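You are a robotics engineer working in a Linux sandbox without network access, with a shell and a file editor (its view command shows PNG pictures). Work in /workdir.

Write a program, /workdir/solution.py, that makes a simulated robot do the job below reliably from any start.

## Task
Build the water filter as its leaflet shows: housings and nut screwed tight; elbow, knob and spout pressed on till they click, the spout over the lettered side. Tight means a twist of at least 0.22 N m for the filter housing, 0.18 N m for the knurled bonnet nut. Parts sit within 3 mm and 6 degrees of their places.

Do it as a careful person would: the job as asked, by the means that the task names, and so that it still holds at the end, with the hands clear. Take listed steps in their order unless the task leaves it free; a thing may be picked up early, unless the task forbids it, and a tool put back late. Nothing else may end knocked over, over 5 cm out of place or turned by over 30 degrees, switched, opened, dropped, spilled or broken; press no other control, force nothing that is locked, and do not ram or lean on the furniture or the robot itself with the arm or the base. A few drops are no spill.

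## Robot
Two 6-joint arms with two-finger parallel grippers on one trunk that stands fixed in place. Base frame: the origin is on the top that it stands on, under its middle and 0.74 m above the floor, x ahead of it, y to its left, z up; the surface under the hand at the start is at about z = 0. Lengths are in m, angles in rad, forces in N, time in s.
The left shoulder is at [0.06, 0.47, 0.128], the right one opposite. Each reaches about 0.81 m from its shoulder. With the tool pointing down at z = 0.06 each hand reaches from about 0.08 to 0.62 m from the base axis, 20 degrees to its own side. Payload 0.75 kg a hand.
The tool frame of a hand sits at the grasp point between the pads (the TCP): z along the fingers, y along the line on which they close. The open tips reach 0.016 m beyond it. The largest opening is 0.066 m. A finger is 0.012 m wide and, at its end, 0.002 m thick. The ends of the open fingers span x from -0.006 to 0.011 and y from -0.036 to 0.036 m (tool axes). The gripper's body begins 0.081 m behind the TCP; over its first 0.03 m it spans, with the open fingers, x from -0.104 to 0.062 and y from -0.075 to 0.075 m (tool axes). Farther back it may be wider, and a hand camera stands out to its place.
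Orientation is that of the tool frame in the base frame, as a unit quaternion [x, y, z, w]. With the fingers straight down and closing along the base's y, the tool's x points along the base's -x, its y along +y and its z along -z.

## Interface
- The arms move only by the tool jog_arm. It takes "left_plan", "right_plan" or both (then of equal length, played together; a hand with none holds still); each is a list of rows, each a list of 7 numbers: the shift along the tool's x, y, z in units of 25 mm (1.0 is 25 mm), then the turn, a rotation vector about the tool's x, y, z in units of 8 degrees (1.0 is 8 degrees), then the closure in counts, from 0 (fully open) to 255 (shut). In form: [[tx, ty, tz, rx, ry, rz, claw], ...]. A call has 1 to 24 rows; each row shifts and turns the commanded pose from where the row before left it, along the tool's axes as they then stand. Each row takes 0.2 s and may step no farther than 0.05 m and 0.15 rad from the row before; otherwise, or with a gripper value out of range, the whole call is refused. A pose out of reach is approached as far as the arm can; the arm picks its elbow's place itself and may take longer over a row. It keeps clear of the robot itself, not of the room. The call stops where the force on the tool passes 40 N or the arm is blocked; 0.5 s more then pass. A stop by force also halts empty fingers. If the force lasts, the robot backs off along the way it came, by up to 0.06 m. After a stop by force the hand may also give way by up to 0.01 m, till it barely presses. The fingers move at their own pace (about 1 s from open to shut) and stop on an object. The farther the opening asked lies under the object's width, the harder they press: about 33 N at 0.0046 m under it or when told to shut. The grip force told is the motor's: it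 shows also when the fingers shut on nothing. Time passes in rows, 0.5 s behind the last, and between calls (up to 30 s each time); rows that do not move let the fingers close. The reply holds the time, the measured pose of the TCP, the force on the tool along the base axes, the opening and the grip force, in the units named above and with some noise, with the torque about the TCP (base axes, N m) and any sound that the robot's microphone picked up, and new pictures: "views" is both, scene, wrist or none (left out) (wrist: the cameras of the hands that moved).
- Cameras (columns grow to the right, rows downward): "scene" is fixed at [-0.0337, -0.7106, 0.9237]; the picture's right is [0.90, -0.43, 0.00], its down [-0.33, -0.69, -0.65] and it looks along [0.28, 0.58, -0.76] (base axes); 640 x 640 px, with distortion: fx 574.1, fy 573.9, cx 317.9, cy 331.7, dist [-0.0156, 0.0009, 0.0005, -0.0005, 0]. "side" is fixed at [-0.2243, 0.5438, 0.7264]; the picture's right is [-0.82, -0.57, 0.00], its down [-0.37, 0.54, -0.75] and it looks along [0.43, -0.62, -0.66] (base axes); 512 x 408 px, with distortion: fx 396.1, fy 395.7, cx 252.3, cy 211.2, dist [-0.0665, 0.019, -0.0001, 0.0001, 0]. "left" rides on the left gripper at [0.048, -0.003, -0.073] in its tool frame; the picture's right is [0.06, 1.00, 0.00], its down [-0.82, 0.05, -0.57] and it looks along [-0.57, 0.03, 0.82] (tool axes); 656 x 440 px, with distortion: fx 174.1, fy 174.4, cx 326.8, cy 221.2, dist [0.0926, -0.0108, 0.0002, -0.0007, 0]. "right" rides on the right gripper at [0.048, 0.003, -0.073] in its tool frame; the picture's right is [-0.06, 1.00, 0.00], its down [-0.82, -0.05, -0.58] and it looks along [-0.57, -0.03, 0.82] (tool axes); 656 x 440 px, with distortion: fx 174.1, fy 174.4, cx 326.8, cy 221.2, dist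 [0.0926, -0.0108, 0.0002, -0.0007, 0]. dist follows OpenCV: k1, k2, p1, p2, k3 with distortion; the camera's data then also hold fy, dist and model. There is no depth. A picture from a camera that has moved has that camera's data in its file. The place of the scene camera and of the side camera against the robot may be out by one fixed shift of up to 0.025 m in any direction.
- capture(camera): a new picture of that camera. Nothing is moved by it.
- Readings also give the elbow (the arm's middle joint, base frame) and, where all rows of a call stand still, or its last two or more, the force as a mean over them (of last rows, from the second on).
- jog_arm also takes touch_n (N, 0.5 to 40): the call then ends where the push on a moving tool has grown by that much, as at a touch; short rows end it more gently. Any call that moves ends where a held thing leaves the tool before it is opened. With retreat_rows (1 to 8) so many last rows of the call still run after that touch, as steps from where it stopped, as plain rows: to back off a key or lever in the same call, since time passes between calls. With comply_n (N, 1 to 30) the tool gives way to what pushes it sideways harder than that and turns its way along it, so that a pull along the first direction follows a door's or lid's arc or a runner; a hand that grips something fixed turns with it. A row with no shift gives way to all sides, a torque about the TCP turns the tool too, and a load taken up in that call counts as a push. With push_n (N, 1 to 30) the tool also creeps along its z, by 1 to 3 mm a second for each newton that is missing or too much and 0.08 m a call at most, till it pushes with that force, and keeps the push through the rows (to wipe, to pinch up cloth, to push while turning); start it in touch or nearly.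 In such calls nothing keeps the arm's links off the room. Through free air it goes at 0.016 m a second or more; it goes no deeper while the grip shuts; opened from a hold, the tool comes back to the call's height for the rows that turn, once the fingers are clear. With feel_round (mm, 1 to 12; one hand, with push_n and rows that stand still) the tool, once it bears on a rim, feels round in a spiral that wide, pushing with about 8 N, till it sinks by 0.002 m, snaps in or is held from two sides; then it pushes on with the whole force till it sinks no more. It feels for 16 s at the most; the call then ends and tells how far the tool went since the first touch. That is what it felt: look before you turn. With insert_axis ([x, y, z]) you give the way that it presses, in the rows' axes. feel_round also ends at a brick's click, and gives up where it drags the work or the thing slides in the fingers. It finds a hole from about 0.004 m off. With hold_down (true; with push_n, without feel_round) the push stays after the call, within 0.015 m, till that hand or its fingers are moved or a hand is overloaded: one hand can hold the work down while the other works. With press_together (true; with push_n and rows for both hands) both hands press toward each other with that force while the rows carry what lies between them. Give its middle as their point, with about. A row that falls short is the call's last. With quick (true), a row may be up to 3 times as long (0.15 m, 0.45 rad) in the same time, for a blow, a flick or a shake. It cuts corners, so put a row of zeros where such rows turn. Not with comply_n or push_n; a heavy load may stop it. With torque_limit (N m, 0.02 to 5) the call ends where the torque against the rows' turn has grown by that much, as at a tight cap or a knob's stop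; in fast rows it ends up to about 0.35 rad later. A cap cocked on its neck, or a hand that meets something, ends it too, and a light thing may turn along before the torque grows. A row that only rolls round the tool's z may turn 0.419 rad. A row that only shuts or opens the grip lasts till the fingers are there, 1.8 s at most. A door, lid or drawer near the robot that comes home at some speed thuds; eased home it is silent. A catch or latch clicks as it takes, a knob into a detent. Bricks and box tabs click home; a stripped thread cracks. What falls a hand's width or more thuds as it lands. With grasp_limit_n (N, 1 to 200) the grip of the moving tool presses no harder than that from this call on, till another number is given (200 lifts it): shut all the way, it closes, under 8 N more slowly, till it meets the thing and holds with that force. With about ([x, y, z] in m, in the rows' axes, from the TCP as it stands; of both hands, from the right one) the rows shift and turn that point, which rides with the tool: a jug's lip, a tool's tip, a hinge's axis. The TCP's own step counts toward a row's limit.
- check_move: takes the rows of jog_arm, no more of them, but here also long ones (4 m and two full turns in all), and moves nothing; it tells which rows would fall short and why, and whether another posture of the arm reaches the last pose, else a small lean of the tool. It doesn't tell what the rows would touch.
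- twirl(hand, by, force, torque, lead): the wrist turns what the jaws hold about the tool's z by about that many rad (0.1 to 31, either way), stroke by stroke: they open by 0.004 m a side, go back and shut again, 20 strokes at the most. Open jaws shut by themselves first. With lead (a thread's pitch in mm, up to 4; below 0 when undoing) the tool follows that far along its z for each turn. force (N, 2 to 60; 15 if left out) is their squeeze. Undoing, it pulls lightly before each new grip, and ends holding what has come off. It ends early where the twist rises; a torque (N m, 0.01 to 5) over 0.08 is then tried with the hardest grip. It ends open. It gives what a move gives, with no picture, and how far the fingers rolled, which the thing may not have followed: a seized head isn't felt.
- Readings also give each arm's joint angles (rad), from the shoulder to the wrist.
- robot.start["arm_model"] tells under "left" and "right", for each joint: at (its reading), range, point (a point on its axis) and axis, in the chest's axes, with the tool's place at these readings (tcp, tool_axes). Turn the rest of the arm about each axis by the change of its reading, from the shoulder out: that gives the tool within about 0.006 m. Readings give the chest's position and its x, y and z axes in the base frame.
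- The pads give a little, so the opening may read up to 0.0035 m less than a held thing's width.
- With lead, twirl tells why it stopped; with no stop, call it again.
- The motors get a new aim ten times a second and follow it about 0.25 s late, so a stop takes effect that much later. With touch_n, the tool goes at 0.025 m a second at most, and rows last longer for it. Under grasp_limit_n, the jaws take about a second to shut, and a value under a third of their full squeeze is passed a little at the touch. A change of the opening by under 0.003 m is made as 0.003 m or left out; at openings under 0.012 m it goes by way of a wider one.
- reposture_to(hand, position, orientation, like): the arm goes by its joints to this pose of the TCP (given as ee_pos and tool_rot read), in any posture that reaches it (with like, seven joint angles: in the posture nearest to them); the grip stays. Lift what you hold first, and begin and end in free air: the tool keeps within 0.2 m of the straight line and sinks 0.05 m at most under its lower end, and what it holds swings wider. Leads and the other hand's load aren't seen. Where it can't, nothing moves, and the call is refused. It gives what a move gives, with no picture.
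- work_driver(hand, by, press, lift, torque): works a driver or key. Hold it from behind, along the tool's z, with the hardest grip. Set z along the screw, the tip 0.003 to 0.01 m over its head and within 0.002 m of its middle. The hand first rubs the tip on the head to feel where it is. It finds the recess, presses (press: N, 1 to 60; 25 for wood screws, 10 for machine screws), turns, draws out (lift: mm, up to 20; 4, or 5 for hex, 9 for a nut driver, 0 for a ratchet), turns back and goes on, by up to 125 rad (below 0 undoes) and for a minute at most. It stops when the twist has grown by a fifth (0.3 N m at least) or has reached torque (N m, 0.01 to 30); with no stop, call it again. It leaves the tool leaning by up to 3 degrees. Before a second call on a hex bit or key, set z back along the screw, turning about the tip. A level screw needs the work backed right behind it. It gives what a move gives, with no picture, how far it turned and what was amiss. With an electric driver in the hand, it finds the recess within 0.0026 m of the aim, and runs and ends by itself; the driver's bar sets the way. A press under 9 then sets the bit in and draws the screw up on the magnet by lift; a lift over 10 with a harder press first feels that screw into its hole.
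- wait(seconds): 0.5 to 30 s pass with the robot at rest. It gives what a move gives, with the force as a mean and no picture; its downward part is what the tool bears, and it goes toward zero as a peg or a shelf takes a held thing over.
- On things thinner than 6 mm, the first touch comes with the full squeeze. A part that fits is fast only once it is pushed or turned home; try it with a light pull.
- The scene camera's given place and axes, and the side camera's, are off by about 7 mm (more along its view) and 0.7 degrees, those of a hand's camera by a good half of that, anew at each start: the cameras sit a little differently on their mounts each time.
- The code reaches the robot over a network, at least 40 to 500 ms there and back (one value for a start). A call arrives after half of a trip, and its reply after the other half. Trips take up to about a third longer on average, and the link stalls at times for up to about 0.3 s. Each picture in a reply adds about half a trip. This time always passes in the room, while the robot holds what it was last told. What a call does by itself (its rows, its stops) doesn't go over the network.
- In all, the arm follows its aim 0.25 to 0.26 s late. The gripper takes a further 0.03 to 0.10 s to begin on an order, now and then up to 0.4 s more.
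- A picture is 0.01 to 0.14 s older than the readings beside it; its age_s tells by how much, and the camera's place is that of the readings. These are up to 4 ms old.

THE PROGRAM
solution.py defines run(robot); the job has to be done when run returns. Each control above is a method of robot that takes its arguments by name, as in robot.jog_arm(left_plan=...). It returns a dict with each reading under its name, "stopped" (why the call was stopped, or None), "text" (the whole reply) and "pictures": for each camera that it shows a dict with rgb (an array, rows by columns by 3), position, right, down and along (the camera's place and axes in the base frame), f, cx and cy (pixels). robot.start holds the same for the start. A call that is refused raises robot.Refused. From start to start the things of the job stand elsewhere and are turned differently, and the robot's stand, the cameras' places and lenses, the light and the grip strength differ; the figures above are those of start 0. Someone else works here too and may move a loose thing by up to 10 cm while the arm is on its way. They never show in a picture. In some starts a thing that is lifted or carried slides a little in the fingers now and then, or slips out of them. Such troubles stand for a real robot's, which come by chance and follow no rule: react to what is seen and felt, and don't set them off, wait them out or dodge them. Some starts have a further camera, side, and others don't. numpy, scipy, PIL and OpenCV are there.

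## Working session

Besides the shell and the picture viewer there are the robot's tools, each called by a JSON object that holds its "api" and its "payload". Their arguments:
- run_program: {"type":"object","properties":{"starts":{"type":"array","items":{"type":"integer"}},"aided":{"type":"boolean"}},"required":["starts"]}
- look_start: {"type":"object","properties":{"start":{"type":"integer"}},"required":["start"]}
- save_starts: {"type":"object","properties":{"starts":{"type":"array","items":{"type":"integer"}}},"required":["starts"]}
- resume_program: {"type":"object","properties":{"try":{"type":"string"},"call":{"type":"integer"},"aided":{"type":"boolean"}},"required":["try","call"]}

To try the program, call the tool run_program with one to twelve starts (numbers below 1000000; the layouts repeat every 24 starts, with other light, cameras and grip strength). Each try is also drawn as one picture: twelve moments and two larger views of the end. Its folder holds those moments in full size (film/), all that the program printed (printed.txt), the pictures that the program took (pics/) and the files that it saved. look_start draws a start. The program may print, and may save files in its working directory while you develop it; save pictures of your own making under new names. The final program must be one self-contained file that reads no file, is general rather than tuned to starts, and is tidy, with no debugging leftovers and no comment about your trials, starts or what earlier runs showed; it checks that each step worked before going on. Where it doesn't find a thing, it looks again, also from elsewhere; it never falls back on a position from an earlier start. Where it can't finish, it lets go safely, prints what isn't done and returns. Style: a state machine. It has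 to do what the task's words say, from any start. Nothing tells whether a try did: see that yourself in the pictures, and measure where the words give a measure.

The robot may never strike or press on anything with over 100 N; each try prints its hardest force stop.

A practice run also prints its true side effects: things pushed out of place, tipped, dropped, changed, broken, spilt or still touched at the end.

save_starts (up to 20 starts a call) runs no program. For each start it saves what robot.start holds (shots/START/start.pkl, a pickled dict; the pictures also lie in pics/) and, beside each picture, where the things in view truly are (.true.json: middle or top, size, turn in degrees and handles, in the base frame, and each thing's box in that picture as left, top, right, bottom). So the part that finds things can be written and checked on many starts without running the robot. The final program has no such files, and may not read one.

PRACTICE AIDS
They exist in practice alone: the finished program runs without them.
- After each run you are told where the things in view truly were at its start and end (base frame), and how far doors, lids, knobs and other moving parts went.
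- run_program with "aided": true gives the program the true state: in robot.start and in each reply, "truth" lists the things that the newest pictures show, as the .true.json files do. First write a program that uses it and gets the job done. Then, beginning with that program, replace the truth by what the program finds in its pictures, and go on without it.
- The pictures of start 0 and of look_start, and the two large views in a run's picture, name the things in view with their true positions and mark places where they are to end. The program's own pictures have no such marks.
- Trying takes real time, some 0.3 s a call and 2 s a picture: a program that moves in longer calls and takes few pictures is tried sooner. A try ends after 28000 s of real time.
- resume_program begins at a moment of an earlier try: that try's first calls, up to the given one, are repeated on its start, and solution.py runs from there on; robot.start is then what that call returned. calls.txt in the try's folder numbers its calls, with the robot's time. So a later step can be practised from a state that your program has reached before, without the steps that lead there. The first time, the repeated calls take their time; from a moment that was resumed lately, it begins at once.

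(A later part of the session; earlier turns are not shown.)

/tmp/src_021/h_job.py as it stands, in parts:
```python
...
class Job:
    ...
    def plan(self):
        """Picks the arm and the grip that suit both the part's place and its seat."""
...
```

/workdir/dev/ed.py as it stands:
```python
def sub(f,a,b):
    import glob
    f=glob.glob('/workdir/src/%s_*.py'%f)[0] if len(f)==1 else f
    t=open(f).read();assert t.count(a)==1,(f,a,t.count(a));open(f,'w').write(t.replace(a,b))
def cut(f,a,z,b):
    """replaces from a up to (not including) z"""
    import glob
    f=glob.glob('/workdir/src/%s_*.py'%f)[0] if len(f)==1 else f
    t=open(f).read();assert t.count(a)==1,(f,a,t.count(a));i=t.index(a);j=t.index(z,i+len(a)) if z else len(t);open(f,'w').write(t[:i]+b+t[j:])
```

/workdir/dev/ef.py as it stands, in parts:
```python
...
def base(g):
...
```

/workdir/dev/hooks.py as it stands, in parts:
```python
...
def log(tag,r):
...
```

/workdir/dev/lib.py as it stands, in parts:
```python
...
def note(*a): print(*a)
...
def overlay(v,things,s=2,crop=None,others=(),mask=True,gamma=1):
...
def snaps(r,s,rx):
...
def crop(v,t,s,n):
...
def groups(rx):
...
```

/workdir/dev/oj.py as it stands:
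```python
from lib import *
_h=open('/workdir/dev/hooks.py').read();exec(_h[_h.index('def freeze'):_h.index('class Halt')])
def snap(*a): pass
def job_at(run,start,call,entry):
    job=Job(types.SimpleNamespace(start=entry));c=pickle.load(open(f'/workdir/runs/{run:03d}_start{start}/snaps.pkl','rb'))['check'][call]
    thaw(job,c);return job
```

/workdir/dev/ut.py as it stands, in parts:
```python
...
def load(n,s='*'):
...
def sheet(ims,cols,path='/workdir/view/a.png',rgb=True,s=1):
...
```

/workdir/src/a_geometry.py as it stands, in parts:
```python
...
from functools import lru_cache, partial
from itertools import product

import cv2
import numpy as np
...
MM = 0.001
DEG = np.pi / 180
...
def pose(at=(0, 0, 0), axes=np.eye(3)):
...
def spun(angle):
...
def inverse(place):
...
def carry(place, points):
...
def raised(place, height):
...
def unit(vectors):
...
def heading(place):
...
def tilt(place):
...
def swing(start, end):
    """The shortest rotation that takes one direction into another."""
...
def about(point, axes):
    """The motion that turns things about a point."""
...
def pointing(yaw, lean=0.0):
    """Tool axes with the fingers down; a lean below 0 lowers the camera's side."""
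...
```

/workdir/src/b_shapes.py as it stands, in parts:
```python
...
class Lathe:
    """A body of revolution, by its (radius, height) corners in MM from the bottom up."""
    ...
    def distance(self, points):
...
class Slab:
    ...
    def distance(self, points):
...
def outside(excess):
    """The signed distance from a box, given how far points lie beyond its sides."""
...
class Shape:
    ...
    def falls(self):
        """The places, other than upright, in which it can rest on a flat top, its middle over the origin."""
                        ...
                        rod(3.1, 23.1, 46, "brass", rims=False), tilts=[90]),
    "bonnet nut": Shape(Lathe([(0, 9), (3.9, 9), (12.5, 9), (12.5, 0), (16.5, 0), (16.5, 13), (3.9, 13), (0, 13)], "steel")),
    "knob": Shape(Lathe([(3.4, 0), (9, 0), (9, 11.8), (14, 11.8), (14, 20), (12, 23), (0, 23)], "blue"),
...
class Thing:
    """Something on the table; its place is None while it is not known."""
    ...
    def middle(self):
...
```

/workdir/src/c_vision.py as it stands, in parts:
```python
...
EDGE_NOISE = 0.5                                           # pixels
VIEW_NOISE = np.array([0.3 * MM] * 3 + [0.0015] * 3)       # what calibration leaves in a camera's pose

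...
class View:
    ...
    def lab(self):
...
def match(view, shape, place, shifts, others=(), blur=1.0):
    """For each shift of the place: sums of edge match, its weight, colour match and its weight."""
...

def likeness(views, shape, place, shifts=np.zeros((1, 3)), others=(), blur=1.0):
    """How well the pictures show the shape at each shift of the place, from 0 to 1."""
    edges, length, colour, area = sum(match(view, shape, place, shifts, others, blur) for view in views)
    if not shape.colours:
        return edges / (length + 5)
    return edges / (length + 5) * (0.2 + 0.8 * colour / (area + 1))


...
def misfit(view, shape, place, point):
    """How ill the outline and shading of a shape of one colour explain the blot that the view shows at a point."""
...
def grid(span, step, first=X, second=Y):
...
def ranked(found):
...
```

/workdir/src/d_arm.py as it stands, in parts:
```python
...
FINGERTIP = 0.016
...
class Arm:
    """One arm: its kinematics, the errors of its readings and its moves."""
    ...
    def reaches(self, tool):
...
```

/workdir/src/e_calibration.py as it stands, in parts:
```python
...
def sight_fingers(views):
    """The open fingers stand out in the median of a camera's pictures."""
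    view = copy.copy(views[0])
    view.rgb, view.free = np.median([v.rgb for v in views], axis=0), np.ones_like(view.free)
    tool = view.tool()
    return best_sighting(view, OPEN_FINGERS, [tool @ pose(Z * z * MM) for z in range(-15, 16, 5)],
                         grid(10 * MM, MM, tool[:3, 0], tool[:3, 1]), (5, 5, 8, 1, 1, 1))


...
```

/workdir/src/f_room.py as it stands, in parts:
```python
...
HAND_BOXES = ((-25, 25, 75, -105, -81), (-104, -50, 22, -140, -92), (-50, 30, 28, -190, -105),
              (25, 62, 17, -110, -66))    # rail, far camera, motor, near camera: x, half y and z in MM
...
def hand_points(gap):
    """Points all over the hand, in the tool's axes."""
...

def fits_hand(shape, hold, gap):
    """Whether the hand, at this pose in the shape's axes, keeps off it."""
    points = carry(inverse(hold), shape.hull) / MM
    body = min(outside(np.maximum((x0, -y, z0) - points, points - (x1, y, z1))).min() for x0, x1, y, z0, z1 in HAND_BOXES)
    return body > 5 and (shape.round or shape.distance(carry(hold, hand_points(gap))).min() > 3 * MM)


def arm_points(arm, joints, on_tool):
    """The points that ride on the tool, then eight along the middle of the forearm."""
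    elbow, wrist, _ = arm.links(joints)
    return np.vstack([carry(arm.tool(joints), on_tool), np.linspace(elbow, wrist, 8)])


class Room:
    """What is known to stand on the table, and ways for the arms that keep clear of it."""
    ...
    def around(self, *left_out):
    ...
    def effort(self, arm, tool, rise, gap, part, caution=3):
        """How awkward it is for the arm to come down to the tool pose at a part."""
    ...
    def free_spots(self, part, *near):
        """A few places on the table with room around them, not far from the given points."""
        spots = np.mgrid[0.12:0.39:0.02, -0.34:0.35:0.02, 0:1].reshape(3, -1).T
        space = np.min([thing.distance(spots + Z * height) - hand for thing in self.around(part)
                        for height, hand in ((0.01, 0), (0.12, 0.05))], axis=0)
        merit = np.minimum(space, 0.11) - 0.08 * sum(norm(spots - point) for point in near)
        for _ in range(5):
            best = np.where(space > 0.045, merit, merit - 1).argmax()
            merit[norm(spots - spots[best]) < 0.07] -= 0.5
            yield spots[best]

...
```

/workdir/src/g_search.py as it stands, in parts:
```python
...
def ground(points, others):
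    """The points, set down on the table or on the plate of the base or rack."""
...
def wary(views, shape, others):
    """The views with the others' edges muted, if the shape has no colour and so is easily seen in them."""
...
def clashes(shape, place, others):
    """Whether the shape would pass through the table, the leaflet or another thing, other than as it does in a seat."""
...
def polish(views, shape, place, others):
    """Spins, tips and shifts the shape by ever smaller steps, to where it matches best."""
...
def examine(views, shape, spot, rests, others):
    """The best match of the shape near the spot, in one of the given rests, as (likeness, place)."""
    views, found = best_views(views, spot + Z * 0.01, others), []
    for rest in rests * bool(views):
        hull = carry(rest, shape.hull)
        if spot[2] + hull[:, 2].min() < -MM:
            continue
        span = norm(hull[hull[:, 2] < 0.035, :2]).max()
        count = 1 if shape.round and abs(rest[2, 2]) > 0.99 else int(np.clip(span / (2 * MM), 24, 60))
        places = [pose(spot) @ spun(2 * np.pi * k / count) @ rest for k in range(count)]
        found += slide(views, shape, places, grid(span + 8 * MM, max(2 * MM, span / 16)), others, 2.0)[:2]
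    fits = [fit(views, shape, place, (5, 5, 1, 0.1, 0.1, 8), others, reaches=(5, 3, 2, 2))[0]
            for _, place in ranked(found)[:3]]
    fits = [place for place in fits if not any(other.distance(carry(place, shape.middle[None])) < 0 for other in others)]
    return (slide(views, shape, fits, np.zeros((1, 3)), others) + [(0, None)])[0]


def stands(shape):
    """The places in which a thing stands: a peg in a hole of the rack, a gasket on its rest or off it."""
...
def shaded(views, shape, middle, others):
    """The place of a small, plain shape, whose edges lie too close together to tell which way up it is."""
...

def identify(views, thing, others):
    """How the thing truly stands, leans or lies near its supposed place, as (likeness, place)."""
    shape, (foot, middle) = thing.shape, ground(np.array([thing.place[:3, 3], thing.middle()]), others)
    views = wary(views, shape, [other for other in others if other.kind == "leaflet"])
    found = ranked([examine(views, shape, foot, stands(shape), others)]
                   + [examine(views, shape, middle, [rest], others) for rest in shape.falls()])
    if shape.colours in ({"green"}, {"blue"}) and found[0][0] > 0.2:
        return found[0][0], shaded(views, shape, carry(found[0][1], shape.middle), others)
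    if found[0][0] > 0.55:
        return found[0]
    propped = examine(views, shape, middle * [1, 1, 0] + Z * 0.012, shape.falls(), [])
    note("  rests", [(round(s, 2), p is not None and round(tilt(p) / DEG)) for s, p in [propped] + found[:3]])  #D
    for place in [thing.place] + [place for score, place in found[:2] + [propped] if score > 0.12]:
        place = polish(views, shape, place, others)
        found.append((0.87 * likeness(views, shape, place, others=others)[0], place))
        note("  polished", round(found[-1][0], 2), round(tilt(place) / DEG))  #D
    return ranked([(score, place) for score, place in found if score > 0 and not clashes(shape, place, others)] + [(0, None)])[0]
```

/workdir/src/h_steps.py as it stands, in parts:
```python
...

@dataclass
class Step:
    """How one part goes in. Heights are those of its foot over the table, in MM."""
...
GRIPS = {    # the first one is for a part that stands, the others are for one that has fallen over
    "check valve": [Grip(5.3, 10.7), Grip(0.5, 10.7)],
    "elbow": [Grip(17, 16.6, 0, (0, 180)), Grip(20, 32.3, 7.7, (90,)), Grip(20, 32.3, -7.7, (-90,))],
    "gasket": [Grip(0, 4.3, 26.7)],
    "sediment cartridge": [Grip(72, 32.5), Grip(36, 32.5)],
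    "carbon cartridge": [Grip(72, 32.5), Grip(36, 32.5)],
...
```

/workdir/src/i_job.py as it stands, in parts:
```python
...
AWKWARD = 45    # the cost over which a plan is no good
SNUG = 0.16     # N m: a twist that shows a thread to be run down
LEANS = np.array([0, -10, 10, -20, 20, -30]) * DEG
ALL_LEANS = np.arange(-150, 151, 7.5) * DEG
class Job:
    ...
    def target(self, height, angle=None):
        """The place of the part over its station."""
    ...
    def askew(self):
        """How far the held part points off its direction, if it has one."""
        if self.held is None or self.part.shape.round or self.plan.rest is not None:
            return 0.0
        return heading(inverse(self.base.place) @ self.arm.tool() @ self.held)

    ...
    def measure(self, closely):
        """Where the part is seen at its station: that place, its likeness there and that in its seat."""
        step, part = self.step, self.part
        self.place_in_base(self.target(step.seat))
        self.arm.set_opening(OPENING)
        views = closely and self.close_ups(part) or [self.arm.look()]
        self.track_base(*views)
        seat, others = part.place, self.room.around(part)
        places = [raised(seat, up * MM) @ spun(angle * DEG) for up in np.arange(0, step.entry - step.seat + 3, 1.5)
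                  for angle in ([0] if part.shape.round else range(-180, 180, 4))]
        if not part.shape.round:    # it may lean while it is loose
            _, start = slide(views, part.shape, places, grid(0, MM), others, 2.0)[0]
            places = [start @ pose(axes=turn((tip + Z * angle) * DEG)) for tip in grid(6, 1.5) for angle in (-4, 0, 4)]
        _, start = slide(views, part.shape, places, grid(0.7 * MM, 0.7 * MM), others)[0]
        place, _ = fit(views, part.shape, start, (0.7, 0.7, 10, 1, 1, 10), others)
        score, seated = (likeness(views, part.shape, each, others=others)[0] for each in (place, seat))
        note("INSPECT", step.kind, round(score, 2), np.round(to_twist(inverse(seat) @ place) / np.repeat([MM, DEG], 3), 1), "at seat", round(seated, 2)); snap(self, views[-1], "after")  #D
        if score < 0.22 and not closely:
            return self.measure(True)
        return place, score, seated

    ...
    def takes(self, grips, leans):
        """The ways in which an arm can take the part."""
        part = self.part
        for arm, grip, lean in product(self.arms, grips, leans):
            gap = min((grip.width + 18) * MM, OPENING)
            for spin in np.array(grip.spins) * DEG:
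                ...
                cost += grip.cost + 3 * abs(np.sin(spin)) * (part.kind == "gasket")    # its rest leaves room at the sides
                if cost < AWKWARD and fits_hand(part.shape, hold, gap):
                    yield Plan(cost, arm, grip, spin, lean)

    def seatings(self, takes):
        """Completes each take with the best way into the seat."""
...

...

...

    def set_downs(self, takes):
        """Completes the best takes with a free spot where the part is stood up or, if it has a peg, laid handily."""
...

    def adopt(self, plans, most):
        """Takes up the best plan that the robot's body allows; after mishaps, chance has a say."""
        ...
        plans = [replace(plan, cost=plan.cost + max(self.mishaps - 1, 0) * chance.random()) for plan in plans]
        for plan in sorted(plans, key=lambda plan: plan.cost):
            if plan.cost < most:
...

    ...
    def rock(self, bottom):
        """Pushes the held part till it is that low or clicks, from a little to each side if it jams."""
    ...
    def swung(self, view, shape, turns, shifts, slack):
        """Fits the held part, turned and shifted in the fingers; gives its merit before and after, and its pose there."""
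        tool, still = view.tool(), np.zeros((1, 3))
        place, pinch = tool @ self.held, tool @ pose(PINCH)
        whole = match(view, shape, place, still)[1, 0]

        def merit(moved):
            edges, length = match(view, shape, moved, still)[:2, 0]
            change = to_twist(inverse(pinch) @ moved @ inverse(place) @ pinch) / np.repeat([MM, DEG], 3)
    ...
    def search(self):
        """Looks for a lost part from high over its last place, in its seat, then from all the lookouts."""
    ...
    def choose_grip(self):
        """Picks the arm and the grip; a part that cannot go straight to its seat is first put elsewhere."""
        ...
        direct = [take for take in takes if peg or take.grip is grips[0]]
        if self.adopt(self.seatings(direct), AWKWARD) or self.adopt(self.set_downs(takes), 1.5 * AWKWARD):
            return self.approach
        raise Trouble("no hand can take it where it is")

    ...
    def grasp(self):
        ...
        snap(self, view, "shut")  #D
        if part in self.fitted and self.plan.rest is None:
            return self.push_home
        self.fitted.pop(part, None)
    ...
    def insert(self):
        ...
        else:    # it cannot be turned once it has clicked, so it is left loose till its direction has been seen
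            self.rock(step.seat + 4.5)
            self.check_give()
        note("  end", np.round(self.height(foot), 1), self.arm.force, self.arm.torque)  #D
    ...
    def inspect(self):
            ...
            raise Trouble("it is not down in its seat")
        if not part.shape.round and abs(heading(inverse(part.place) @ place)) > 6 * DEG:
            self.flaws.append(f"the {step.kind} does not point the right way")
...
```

View /workdir/view/a.png

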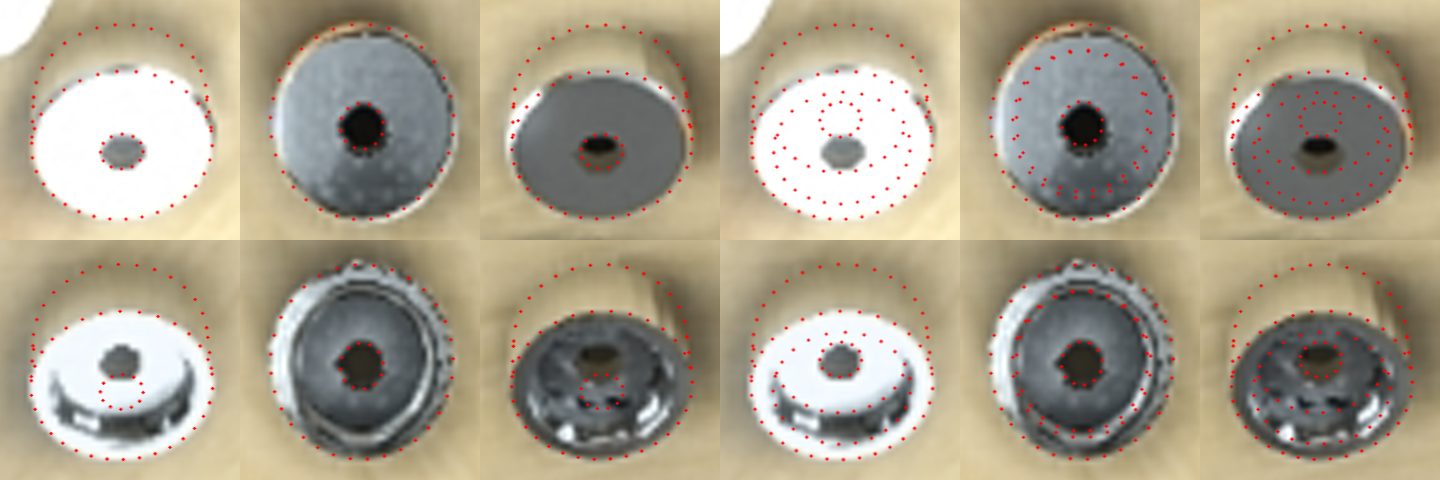

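```bash
cd /workdir/dev && cat > _e.py <<'E'
from ed import *
sub('b','Lathe([(0, 9), (3.9, 9), (12.5, 9), (12.5, 0), (16.5, 0), (16.5, 13), (3.9, 13), (0, 13)], "steel")),','''Lathe([(0, 8.5), (3.9, 8.5), (12.3, 8.5), (12.3, 0), (16.5, 0), (16.5, 13), (3.9, 13),
                               (0, 13)], "steel")),''')
cut('g','''def identify(''',None,'''def fullest(views, shape, found, others):
    """Of the matches that are about as good as the best, the one that explains most of the pictures."""

    def explained(item):
        return item[0] ** 2 * sum(match(view, shape, item[1], STILL, others)[1, 0] for view in views)

    enough = 0.75 * max([score for score, _ in found], default=0)
    return max((item for item in found if item[0] > enough), key=explained, default=(0, None))


def identify(views, thing, others):
    """How the thing truly stands, leans or lies near its supposed place, as (likeness, place)."""
    shape, (foot, middle) = thing.shape, ground(np.array([thing.place[:3, 3], thing.middle()]), others)
    views = wary(views, shape, [other for other in others if other.kind == "leaflet"])
    found = ranked([examine(views, shape, foot, stands(shape), others)]
                   + [examine(views, shape, middle, [rest], others) for rest in shape.falls()])
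    score, place = found[0]
    if shape.colours in ({"green"}, {"blue"}) and score > 0.28:
        return score, shaded(views, shape, carry(place, shape.middle), others)
    if score > (0.45 if shape.round else 0.55):
        return fullest(views, shape, found, others)
    propped = examine(views, shape, middle * [1, 1, 0] + Z * 0.012, shape.falls(), [])
    note("  rests", [(round(float(s), 2), p is not None and round(tilt(p) / DEG)) for s, p in [propped] + found[:3]])  #D
    for place in [thing.place] + [place for score, place in found[:2] + [propped] if score > 0.12]:
        place = polish(views, shape, place, others)
        found.append((0.87 * likeness(views, shape, place, others=others)[0], place))
        note("  polished", round(found[-1][0], 2), round(tilt(place) / DEG))  #D
    found = [(score, place) for score, place in found if score > 0 and not clashes(shape, place, others)]
    return fullest(views, shape, found, others)
''')
sub('c','''VIEW_NOISE =''','''STILL = np.zeros((1, 3))                                   # no shift but nought
VIEW_NOISE =''')
sub('c','shifts=np.zeros((1, 3))','shifts=STILL')
sub('g','fits, np.zeros((1, 3)), others','fits, STILL, others')
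sub('i','tool, still = view.tool(), np.zeros((1, 3))','tool = view.tool()')
sub('i','place, still)','place, STILL)')
sub('i','moved, still)','moved, STILL)')
sub('i','places, grid(0, MM), others','places, STILL, others')
cut('f','def fits_hand(','def arm_points','''def fits_hand(shape, hold, width):
    """Whether the hand, at this pose in the shape's axes, meets it only between pads that are so many MM apart."""
    points = carry(inverse(hold), shape.hull) / MM
    for x0, x1, y, z0, z1 in HAND_BOXES:
        if outside(np.maximum((x0, -y, z0) - points, points - (x1, y, z1))).min() < 5:
            return False
    across, beyond, up = points[:, 0], abs(points[:, 1]) - width / 2, FINGERTIP / MM - points[:, 2]
    if any((up > 0) & (abs(across - 1) < 6 + 0.26 * up) & (beyond > 2.5) & (beyond < 9)):
        return False
    return shape.round or shape.distance(carry(hold, hand_points((width + 18) * MM))).min() > 3 * MM


''')
sub('i','fits_hand(part.shape, hold, gap)','fits_hand(part.shape, hold, grip.width)')
sub('h','''@dataclass
class Plan:''','''@dataclass(frozen=True, eq=False)
class Snatch(Grip):
    """A grip from above across all of a part, however it lies: enough to take it out of a tight corner."""

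    level: np.ndarray = None    # an upright frame under the part, in its axes

    def tool(self, spin, lean):
        return self.level @ super().tool(spin, lean)

    def fills(self, gap):
        return gap > 3 * MM


def snatches(part):
    hull = carry(part.place, part.shape.hull)
    level = pose([*part.middle()[:2], hull[:, 2].min()])
    for spin in range(0, 360, 15):
        _, across, up = carry(inverse(level @ spun(spin * DEG)), hull).T / MM
        if np.ptp(across) < 52:
            yield Snatch(max(up.max() / 2 - 5, 1), np.ptp(across), (across.min() + across.max()) / 2, (spin,),
                         cost=10, level=inverse(part.place) @ level)


@dataclass
class Plan:''')
cut('i','''    def set_downs(self, takes):''','''    def adopt(''','''    def slanted_holds(self):
        """The holds by which a part that lies could go straight into its seat, the best first."""
        plans = [Plan(grip.cost, arm, grip, spin * DEG, side * lean * DEG)
                 for arm, grip, side, lean in product(self.arms, GRIPS[self.step.kind], (-1, 1), (30, 45, 60))
                 for spin in grip.spins]
        plans = self.seatings(plan for plan in plans if fits_hand(self.part.shape, plan.hold(), plan.grip.width))
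        return [(plan.cost, plan.arm, plan.hold()) for plan in sorted(plans, key=COST) if plan.cost < AWKWARD]

    def set_downs(self, takes):
        """Completes the best takes with a free spot where the part is stood up or, if it has a peg, laid handily."""
        part, shape = self.part, self.part.shape
        spots = list(self.room.free_spots(part, part.middle(), self.target(0, 0)[:3, 3]))
        slanted = self.slanted_holds() if shape.peg else []

        def attitude(axes):
            return 10 * abs(axes[2, 2]) if shape.peg else min(tilt(axes) / (2 * DEG), 8 + tilt(axes) / (8 * DEG))

        def onward(rest):
            lying = about(carry(rest, shape.middle), swing(rest[:3, 2], unit(rest[:3, 2] * [1, 1, 0]))) @ rest
            least = AWKWARD / 2 if slanted else 0
            for cost, arm, hold in slanted:
                if cost < least and abs(lying[2] @ hold[:, 1]) < 0.14:
                    least = min(least, cost + self.room.effort(arm, lying @ hold, 0.035, 0.04, part))
            return least

        for take in sorted(takes, key=lambda take: take.cost + abs(take.lean) / (8 * DEG))[:12]:
            gap, back, plans = (take.grip.width + 12) * MM, take.hold()[:3, :3].T, []
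            leans = {min(np.arange(-most, most + 1, 2.5) * DEG, key=lambda lean: attitude(pointing(0, lean) @ back) + abs(lean))
                     for most in np.arange(22.5, 61, 7.5)}
            for (rank, spot), yaw in product(enumerate(spots), np.arange(0, 360, 45) * DEG):
                ways = []
                for lean in leans:
                    rest = pose(axes=pointing(yaw, lean) @ back) @ pose(-shape.middle)
                    rest = pose(spot - Z * carry(rest, shape.hull)[:, 2].min()) @ rest
                    cost = rank / 2 + attitude(rest) + self.room.effort(take.arm, rest @ take.hold(), 0.035, gap, part)
                    ways.append(replace(take, cost=take.cost + cost, rest=rest))
                plans.append(min(ways, key=COST))
            yield min((replace(plan, cost=plan.cost + onward(plan.rest)) for plan in sorted(plans, key=COST)[:20]), key=COST)

''')
sub('i','for plan in sorted(plans, key=lambda plan: plan.cost):','for plan in sorted(plans, key=COST):')
sub('i','''LEANS = np.array([0, -10''','''COST = attrgetter("cost")
LEANS = np.array([0, -10''')
sub('a','from itertools import product\n','from itertools import product\nfrom operator import attrgetter\n')
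sub('i','''        if self.adopt(self.seatings(direct), AWKWARD) or self.adopt(self.set_downs(takes), 1.5 * AWKWARD):
            return self.approach
''','''        if self.adopt(self.seatings(direct), AWKWARD):
            return self.approach
        plans = list(self.set_downs(takes))
        if self.adopt(plans, AWKWARD):
            return self.approach
        plans += self.set_downs(self.takes(list(snatches(self.part)), np.arange(-45, 46, 15) * DEG))
        if self.adopt(plans, 2 * AWKWARD):
            return self.approach
''')
E
python _e.py; cat t3.py; grep -n "== choose_grip" ../runs/050_start125/notes.txt | cut -c1-50; grep -v "^  " /tmp/e2 | tail -n +29
```

```text
# dry run of the practice script against a fake robot
from oj import *
import traceback
L=pickle.load(open('/workdir/runs/049_start118/log.pkl','rb'));L0=pickle.load(open('/workdir/runs/048_start118/log.pkl','rb'))
job=job_at(48,118,73,L0[73]);LOG=L;exec(_h[_h.index('def truths'):_h.index('def tplace')]) if 0 else exec(open('hooks.py').read().split('def truths')[1].split('def tplace')[0].join(['def truths','']))
exec(open('drop.py').read());probe=lambda j:0
Job.look_around=lambda s:0;Job.run=lambda s:0;Arm.leeway=lambda s,t:1;Arm.barred=lambda s,w:[];Arm.send=lambda *a,**k:0
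main(job)
try: job.bring()
except Trouble as t: print(t)
print(len(pickle.dumps(freeze(job))),job.bring.__name__,job.study(job.part,[]))
55:[68] == choose_grip elbow t 112.9 real 561 cpu 
117:[143] == choose_grip elbow t 352.7 real 1144 c
197:[230] == choose_grip elbow t 635.5 real 1818 c
274:[316] == choose_grip elbow t 920.8 real 2375 c
350:[399] == choose_grip elbow t 1205.1 real 2929 
427:[483] == choose_grip elbow t 1483.8 real 3403 
504:[580] == choose_grip elbow t 1768.7 real 3832 
545:[634] == choose_grip elbow t 1970.6 real 4154 
586:[688] == choose_grip elbow t 2168.6 real 4466 
635:[755] == choose_grip elbow t 2405.0 real 4834 
123 collar #387 0.33 (100, -46) | true NONE   11s
123 collar #398 0.33 (100, 89) | true 99 [-17.  24.  30.]  12s
```

```bash
cd /workdir/dev && export OMP_NUM_THREADS=1 OPENBLAS_NUM_THREADS=1; cat > pl.py <<'E'
from oj import *
import lib
Arm.leeway=lambda s,t:.016 if s.reaches(t) else 0;Arm.barred=lambda s,w:[];Room.make_way=lambda *a:0
def settle(part,rest):
    sh=part.shape;up=rest[2,:3];R=sh.falls()+([] if sh.peg else [pose()])
    if sh.round: R=[r@spun(a) for r in R for a in np.arange(0,360,2)*DEG]
    r=max(R,key=lambda r:r[2,:3]@up);m=carry(rest,sh.middle);p=about(m,swing(rest[:3,:3]@r[2,:3],Z))@rest
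    return raised(p,-carry(p,sh.hull)[:,2].min())
def chain(job):
    out=[]
    for k in range(5):
        t=time.time()
        try: job.choose_grip()
        except Trouble: return out+['STUCK']
        p=job.plan;out.append('%s%s c%.0f l%.0f %s %.0fs'%(p.arm.name[0],'*' if isinstance(p.grip,Snatch) else '',p.cost,p.lean/DEG,'seat' if p.rest is None else 't%.0f'%(tilt(p.rest)/DEG),time.time()-t))
        if p.rest is None: break
        job.part.place=settle(job.part,p.rest)
    return out
def at(r,s,c): return job_at(r,s,c,pickle.load(open(f'/workdir/runs/{r:03d}_start{s}/log.pkl','rb'))[0])
lib.note=lambda *a:0
if __name__=='__main__':
    for r,s,c in ((50,125,143),(50,125,580),(50,124,443),(50,121,415),(50,121,500),(50,116,100)):
        job=at(r,s,c);job.mishaps=1
        if s==116: job.part.place=pose([-.035,.133,0])
        print(s,c,job.step.kind,chain(job),flush=True)
E
ps aux | grep python | head; time python pl.py
```

```text
agent     5862  0.0  0.0   4320  2664 ?        S    02:43   0:00 grep python
125 143 elbow ['r c24 l75 t90 7s', 'r c24 l90 t90 6s', 'r c24 l90 t90 5s', 'r c24 l90 t90 5s', 'r c24 l90 t90 5s']
125 580 elbow ['l* c19 l-30 t93 9s', 'l c4 l38 seat 0s']
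124 443 stopper ['r c20 l128 t90 30s', 'r c10 l75 seat 4s']
121 415 spout ['r c10 l60 seat 5s']
121 500 spout ['r c18 l-52 seat 6s']
116 100 check valve ['l c1 l0 seat 2s']
real	1m22.397s
user	1m21.869s
sys	0m0.052s
```

```bash
cd /workdir/dev && export OMP_NUM_THREADS=1 OPENBLAS_NUM_THREADS=1; cat > _y.py <<'E'
from pl import *
job=at(50,125,143)
for c,a,h in job.slanted_holds(): print(round(c,1),a.name,np.round(h[:3,2],2),np.round(h[:3,0],2))
print(job.part.place[2,:3],[np.round(s/MM) for s in job.room.free_spots(job.part,job.part.middle(),job.target(0,0)[:3,3])],job.target(0,0)[:3,3])
print([(t.kind[:7],np.round(t.middle()[:2]/MM)) for t in job.room.around()])
E
python _y.py
```

```text
2.2 left [ 0.    0.5  -0.87] [-0.   -0.87 -0.5 ]
2.2 left [-0.   -0.5  -0.87] [-0.   -0.87  0.5 ]
2.2 left [ 0.   -0.5  -0.87] [-0.    0.87 -0.5 ]
3.0 left [ 0.5   0.   -0.87] [-0.87  0.   -0.5 ]
3.0 left [-0.5   0.   -0.87] [-0.87  0.    0.5 ]
3.1 left [-0.    0.5  -0.87] [-0.    0.87  0.5 ]
3.2 right [-0.5   0.   -0.87] [ 0.87 -0.   -0.5 ]
3.4 right [-0.5   0.   -0.87] [-0.87  0.    0.5 ]
3.5 left [ 0.   -0.71 -0.71] [-0.    0.71 -0.71]
4.7 right [-0.71  0.   -0.71] [ 0.71 -0.   -0.71]
4.8 left [-0.71  0.   -0.71] [-0.71  0.    0.71]
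5.3 right [-0.71  0.   -0.71] [-0.71  0.    0.71]
5.3 left [-0.   -0.71 -0.71] [-0.   -0.71  0.71]
5.6 left [ 0.   -0.87 -0.5 ] [-0.    0.5  -0.87]
19.0 right [-0.87  0.   -0.5 ] [ 0.5  -0.   -0.87]
19.9 left [ 0.    0.71 -0.71] [-0.   -0.71 -0.71]
22.4 left [-0.    0.71 -0.71] [-0.    0.71  0.71]
26.6 left [-0.   -0.87 -0.5 ] [-0.   -0.5   0.87]
28.9 left [ 0.    0.87 -0.5 ] [-0.   -0.5  -0.87]
36.0 left [-0.    0.87 -0.5 ] [-0.    0.5   0.87]
[ 0.035 -0.999 -0.019] [array([ 380., -100.,    0.]), array([300., -80.,   0.]), array([ 340., -160.,    0.]), array([380., 340.,   0.]), array([ 160., -320.,    0.])] [0.137 0.098 0.   ]
[('robot', array([57.,  0.])), ('leaflet', array([ 473., -436.])), ('base', array([166., -33.])), ('rack', array([ 259., -365.])), ('check v', array([167., 171.])), ('elbow', array([304., -23.])), ('gasket', array([ 76., 332.])), ('gasket', array([ 99., 243.])), ('sedimen', array([239., 218.])), ('carbon ', array([249., 300.])), ('stopper', array([ 262., -400.])), ('stopper', array([ 259., -351.])), ('housing', array([352., 153.])), ('housing', array([331.,  67.])), ('valve c', array([  54., -208.])), ('bonnet ', array([ 367., -275.])), ('knob', array([ 343., -402.])), ('collar', array([ 114., -257.])), ('spout', array([ 243., -456.]))]
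```

```bash
cd /workdir/dev && export OMP_NUM_THREADS=1 OPENBLAS_NUM_THREADS=1; cat > _e.py <<'E'
from ed import *
sub('i','''        for take in sorted(takes, key=lambda take: take.cost + abs(take.lean) / (8 * DEG))[:12]:
''','''        takes = sorted(takes, key=lambda take: take.cost + abs(take.lean) / (8 * DEG))
        for take in [take for arm in self.arms for take in [take for take in takes if take.arm is arm][:6]]:
''')
sub('i','least = AWKWARD / 2 if slanted else 0','least = AWKWARD if slanted else 0')
sub('i','''            yield min((replace(plan, cost=plan.cost + onward(plan.rest)) for plan in sorted(plans, key=COST)[:20]), key=COST)
''','''            best = None
            for plan in sorted(plans, key=COST):
                if not best or plan.cost < best.cost:
                    plan.cost += onward(plan.rest)
                    best = min(best or plan, plan, key=COST)
            yield best
''')
sub('f','for _ in range(5):\n            best = np','for _ in range(7):\n            best = np')
E
python _e.py; cat > mc.py <<'E'
from pl import *
# random falls of each part in real rooms
rng=np.random.default_rng(int(sys.argv[1]))
for n in range(int(sys.argv[2])):
    s=rng.choice([116,117,120,122,123,124,125]);C=pickle.load(open(f'/workdir/runs/048_start{s}/snaps.pkl','rb'))['check']
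    c=rng.choice([k for k,v in C.items() if v['state']=='approach']);job=at(48,s,c);job.mishaps=1;part=job.part;sh=part.shape
    if len(sys.argv)>3 and not re.search(sys.argv[3],part.kind): continue
    others=job.room.around(part);home=part.place[:3,3]
    while 1:
        u=rng.uniform();p=ground((home*u+job.target(0,0)[:3,3]*(1-u)+rng.normal(0,.04,3))[None],others)[0]
        R=sh.falls() if part.kind!='gasket' else [pose()];place=pose(p)@spun(rng.uniform(0,7))@R[rng.integers(len(R))]
        if min(o.distance(carry(place,sh.hull)).min() for o in others)>-.5*MM and not clashes(sh,place,others): break
    part.place=place;print(s,c,part.kind,np.round(p/MM),round(tilt(place)/DEG),chain(job),flush=True)
E
grep -v "^  " /tmp/e2 | tail -n +31; timeout 560 python mc.py 1 30
```

```text
123 collar #466 0.37 (100, 118) | true 99 [ 5. -1.  0.]  12s
123 collar #477 0.08 (100, -13) | true NONE   4s
123 collar #487 0.16 (105, 0) | true NONE   8s
123 collar #559 0.07 (93, 96) | true NONE   6s
123 collar #616 0.32 (100, -2) | true NONE   16s
123 collar #641 0.32 (100, -90) | true NONE   13s
123 collar #666 0.25 (100, 93) | true NONE   12s
123 collar #696 0.35 (100, 2) | true NONE   16s
123 collar #707 0.31 (100, 89) | true NONE   15s
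122 393 stopper [ 261. -419.   22.] 52 ['r c6 l68 seat 8s']
124 226 gasket [204. 212.   0.] 0 ['l c10 l0 seat 2s']
120 858 spout [ 256. -476.   22.] 96 ['r c46 l-52 t90 19s', 'r c46 l-68 t90 22s', 'r c45 l-75 t90 21s', 'r c45 l-90 t90 19s', 'r c45 l-90 t90 18s']
123 793 knob [ 262. -286.   22.] 180 ['r c20 l120 t75 9s', 'r c1 l38 t0 13s', 'r c1 l-10 seat 3s']
125 671 bonnet nut [ 256. -183.    0.] 90 ['r c4 l-52 t0 16s', 'r c3 l-20 seat 3s']
124 919 spout [ 148. -216.    0.] 96 ['l c45 l-112 t90 15s', 'l c45 l-105 t90 18s', 'l c45 l-105 t90 17s', 'l c45 l-105 t90 16s', 'l c45 l-105 t90 17s']
117 161 elbow [254.  11.  30.] 90 ['l c31 l90 t90 10s', 'l c5 l-45 seat 0s']
124 407 stopper [ 269. -167.    0.] 123 ['r* c22 l-15 t106 35s', 'r c22 l75 seat 3s']
125 444 housing [249. 114.   0.] 180 ['l c18 l-120 t60 15s', 'l c1 l52 t0 9s', 'l c1 l-20 seat 1s']
120 234 gasket [12. 91. -0.] 0 ['l c12 l0 seat 2s']
122 443 housing [318.  27.  -0.] 90 ['r c1 l-45 t0 14s', 'r c1 l-20 seat 1s']
125 278 sediment cartridge [235. 188.  -0.] 90 ['l c1 l52 t0 16s', 'l c-1 l0 seat 2s']
124 277 sediment cartridge [239. 181.   0.] 90 ['l c12 l-82 t23 13s', 'l c-1 l0 seat 2s']
124 277 sediment cartridge [216. 194.  -0.] 90 ['l c13 l-82 t23 15s', 'l c-1 l0 seat 2s']
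124 553 housing [384. 261.  -0.] 90 ['l c1 l60 t0 11s', 'l c-1 l0 seat 1s']
124 808 knob [ 298. -173.   -0.] 62 ['r c2 l38 t0 11s', 'r c1 l-10 seat 3s']
124 553 housing [382. 280.  -0.] 90 ['l c0 l45 t0 7s', 'l c-1 l0 seat 1s']
120 858 spout [ 200. -321.   22.] 96 ['r c46 l60 t90 16s', 'r c45 l82 t90 16s', 'r c45 l82 t90 14s', 'r c45 l82 t90 15s', 'r c45 l82 t90 15s']
116 559 housing [251.  81.  -0.] 180 ['r c16 l112 t53 17s', 'l c1 l60 t0 13s', 'r c1 l-20 seat 2s']
122 811 collar [  76. -169.   -0.] 100 ['r c17 l98 t52 14s', 'r c13 l68 t22 17s', 'r c2 l-10 seat 2s']
```

```bash
cd /workdir/dev && export OMP_NUM_THREADS=1 OPENBLAS_NUM_THREADS=1; cat > _e.py <<'E'
from ed import *
cut('i','''    def seatings(self, takes):''','''    def slanted_holds''','''    def seatings(self, takes, any_way_round=False):
        """Completes each take with the best way into the seat."""
        bottom, directed = max(self.step.seat, self.step.lowest), not self.part.shape.round

        @lru_cache(None)
        def effort(arm, grip, spin, lean):
            end = self.target(bottom, 0) @ grip.tool(spin * DEG, lean)
            cost = self.room.effort(arm, end, (self.step.clear + 14 - bottom) * MM, (grip.width + 6) * MM, self.part)
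            return cost + abs(lean / DEG - grip.lean) / 12 - abs(end[:3, 1] @ self.base.place[:3, 0])

        for take in takes:
            cost, angle = min((effort(take.arm, take.grip, round(take.spin / DEG + angle) % 360, take.lean)
                               + 15 * (directed and angle > 0), angle)
                              for angle in range(0, 360, 360 if directed and not any_way_round else 15))
            yield replace(take, cost=take.cost + cost, turn=angle * DEG)

''')
sub('i','''        plans = self.seatings(plan for plan in plans if fits_hand(self.part.shape, plan.hold(), plan.grip.width))''',
'''        plans = self.seatings([plan for plan in plans if fits_hand(self.part.shape, plan.hold(), plan.grip.width)], True)''')
sub('i','self.adopt(self.seatings(direct), AWKWARD)','self.adopt(self.seatings(direct, not standing), AWKWARD)')
sub('i','return heading(inverse(self.base.place) @ self.arm.tool() @ self.held)','return heading(inverse(self.target(0)) @ self.arm.tool() @ self.held)')
sub('i','''        if part in self.fitted and self.plan.rest is None:
''','''        if part in self.fitted and self.plan.rest is None and abs(self.askew()) < 40 * DEG:
''')
sub('i','''            self.rock(step.seat + 4.5)
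''','''            self.rock(step.seat + (6 if self.plan.turn else 4.5))
''')
sub('i','abs(heading(inverse(part.place) @ place)) > 6 * DEG','abs(heading(inverse(self.base.place) @ place)) > 6 * DEG')
E
python _e.py; cat > _y.py <<'E'
from lib import *
import lib;lib.note=lambda *a:0
ims=[]
for g in groups(sys.argv[1]):
    s,p=identify(g.views,g.part,g.others)
    row=[lab(overlay(v,[Thing(g.part.kind,p)],3,240,mask=False),'%s %.2f'%(g.name[-4:],s)) for v in g.views];ims+=row+[row[0]*0]*(3-len(row));print(g.name,np.round(p[:3,3]/MM))
sheet(ims,6)
E
cp _y.py ov.py; python ov.py '050.*123 collar #(221|307|361|398|387|696)'; grep -v "^  " /tmp/e2 | tail -n +40
```

```text
050_start123 collar #221 [ 168. -247.   18.]
050_start123 collar #307 [-130. -459.   17.]
050_start123 collar #361 [ -52. -418.   17.]
050_start123 collar #387 [-118. -430.   18.]
050_start123 collar #398 [ 143. -223.   48.]
050_start123 collar #696 [-131. -462.   17.]
123 collar #775 0.37 (100, 117) | true 99 [ 5. -1.  0.]  14s
123 collar #859 0.36 (100, 118) | true 99 [ 5. -1.  0.]  15s
123 collar #901 0.36 (100, 2) | true NONE   17s
124 stopper #410 0.36 (52, 90) | true 125 [-0.  2. -0.] BAD 20s
124 stopper #420 0.10 (123, 2) | true NONE   13s
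124 stopper #433 0.00 False | true NONE   14s
124 stopper #443 0.02 (123, -11) | true NONE   6s
124 stopper #500 0.36 (123, -112) | true 124 [-2.  2. -0.]  15s
124 stopper #510 0.11 (123, -11) | true NONE   12s
124 stopper #522 0.38 (123, -107) | true 124 [-2.  1. -0.]  18s
124 stopper #570 0.38 (123, -100) | true 124 [-1.  1. -0.]  18s
124 stopper #581 0.00 False | true NONE   12s
124 stopper #595 0.09 (64, -180) | true NONE   12s
124 stopper #677 0.08 (123, -4) | true NONE   14s
124 stopper #742 0.32 (52, -104) | true 124 [-2.  1. -0.] BAD 19s
124 stopper #758 0.15 (123, -120) | true NONE   19s
124 stopper #770 0.09 (123, 164) | true NONE   13s
124 stopper #780 0.34 (64, -97) | true 124 [-2.  2. -0.] BAD 19s
125 elbow #68 0.48 (0, -47) | true 0 [-2.  0. -1.]  26s
125 elbow #109 0.35 (90, -93) | true 90 [-2.  0.  1.]  23s
125 elbow #120 0.00 False | true NONE   11s
125 elbow #132 0.02 (90, -164) | true NONE   10s
125 elbow #184 0.35 (90, -179) | true 90 [-3.  0.  1.]  20s
125 elbow #196 0.00 False | true NONE   21s
125 elbow #209 0.00 False | true NONE   17s
125 elbow #271 0.36 (90, -178) | true 90 [-3.  0.  1.]  20s
125 elbow #281 0.05 (0, 19) | true NONE   11s
125 elbow #367 0.05 (67, 104) | true NONE   11s
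125 elbow #378 0.11 (89, -175) | true NONE   17s
125 elbow #451 0.06 (18, -177) | true NONE   10s
125 elbow #463 0.00 False | true NONE   16s
125 elbow #532 0.37 (90, -36) | true 90 [-2. -1.  1.]  27s
125 elbow #547 0.09 (89, 178) | true NONE   18s
125 elbow #557 0.00 False | true NONE   16s
125 elbow #567 0.01 (90, 179) | true NONE   9s
125 elbow #729 0.03 (19, -97) | true NONE   11s
125 elbow #796 0.07 (140, -144) | true NONE   20s
```

View /workdir/view/a.png

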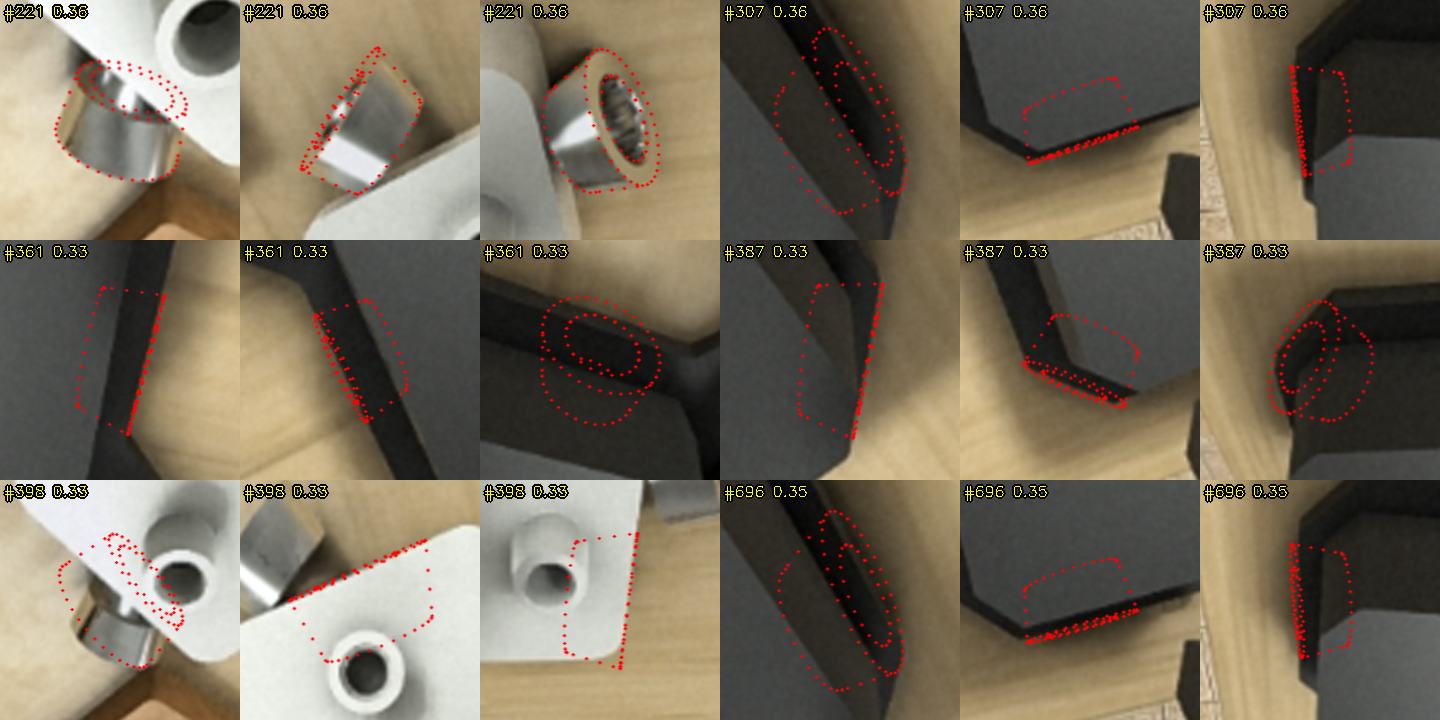

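```bash
cd /workdir/dev && export OMP_NUM_THREADS=1 OPENBLAS_NUM_THREADS=1; cat > _y.py <<'E'
from lib import *
import lib;lib.note=lambda *a:0
ims=[]
for g in groups('050.*124 stopper #(410|500|570|742|780)'):
    sh=g.part.shape;F=[examine(g.views,sh,g.part.middle()*[1,1,0],[r],g.others) for r in sh.falls()[:2]]
    mid=carry(F[1][1],sh.middle)
    print(g.name,[(round(s,2),round(sum(misfit(v,sh,p,mid) for v in g.views),2)) for s,p in F])
    t=Thing('stopper',F[1][1])
    ims+=[crop(v,t,5,48) for v in g.views]+[overlay(v,[t],5,240,mask=False) for v in g.views]
sheet(ims[:24],6)
E
python _y.py
```

```text
050_start124 stopper #410 [(np.float64(0.36), np.float64(68.69)), (np.float64(0.35), np.float64(68.78))]
050_start124 stopper #500 [(np.float64(0.35), np.float64(67.95)), (np.float64(0.36), np.float64(68.59))]
050_start124 stopper #570 [(np.float64(0.37), np.float64(66.56)), (np.float64(0.38), np.float64(67.46))]
050_start124 stopper #742 [(np.float64(0.32), np.float64(64.09)), (np.float64(0.3), np.float64(63.52))]
050_start124 stopper #780 [(np.float64(0.33), np.float64(63.17)), (np.float64(0.32), np.float64(61.95))]
```

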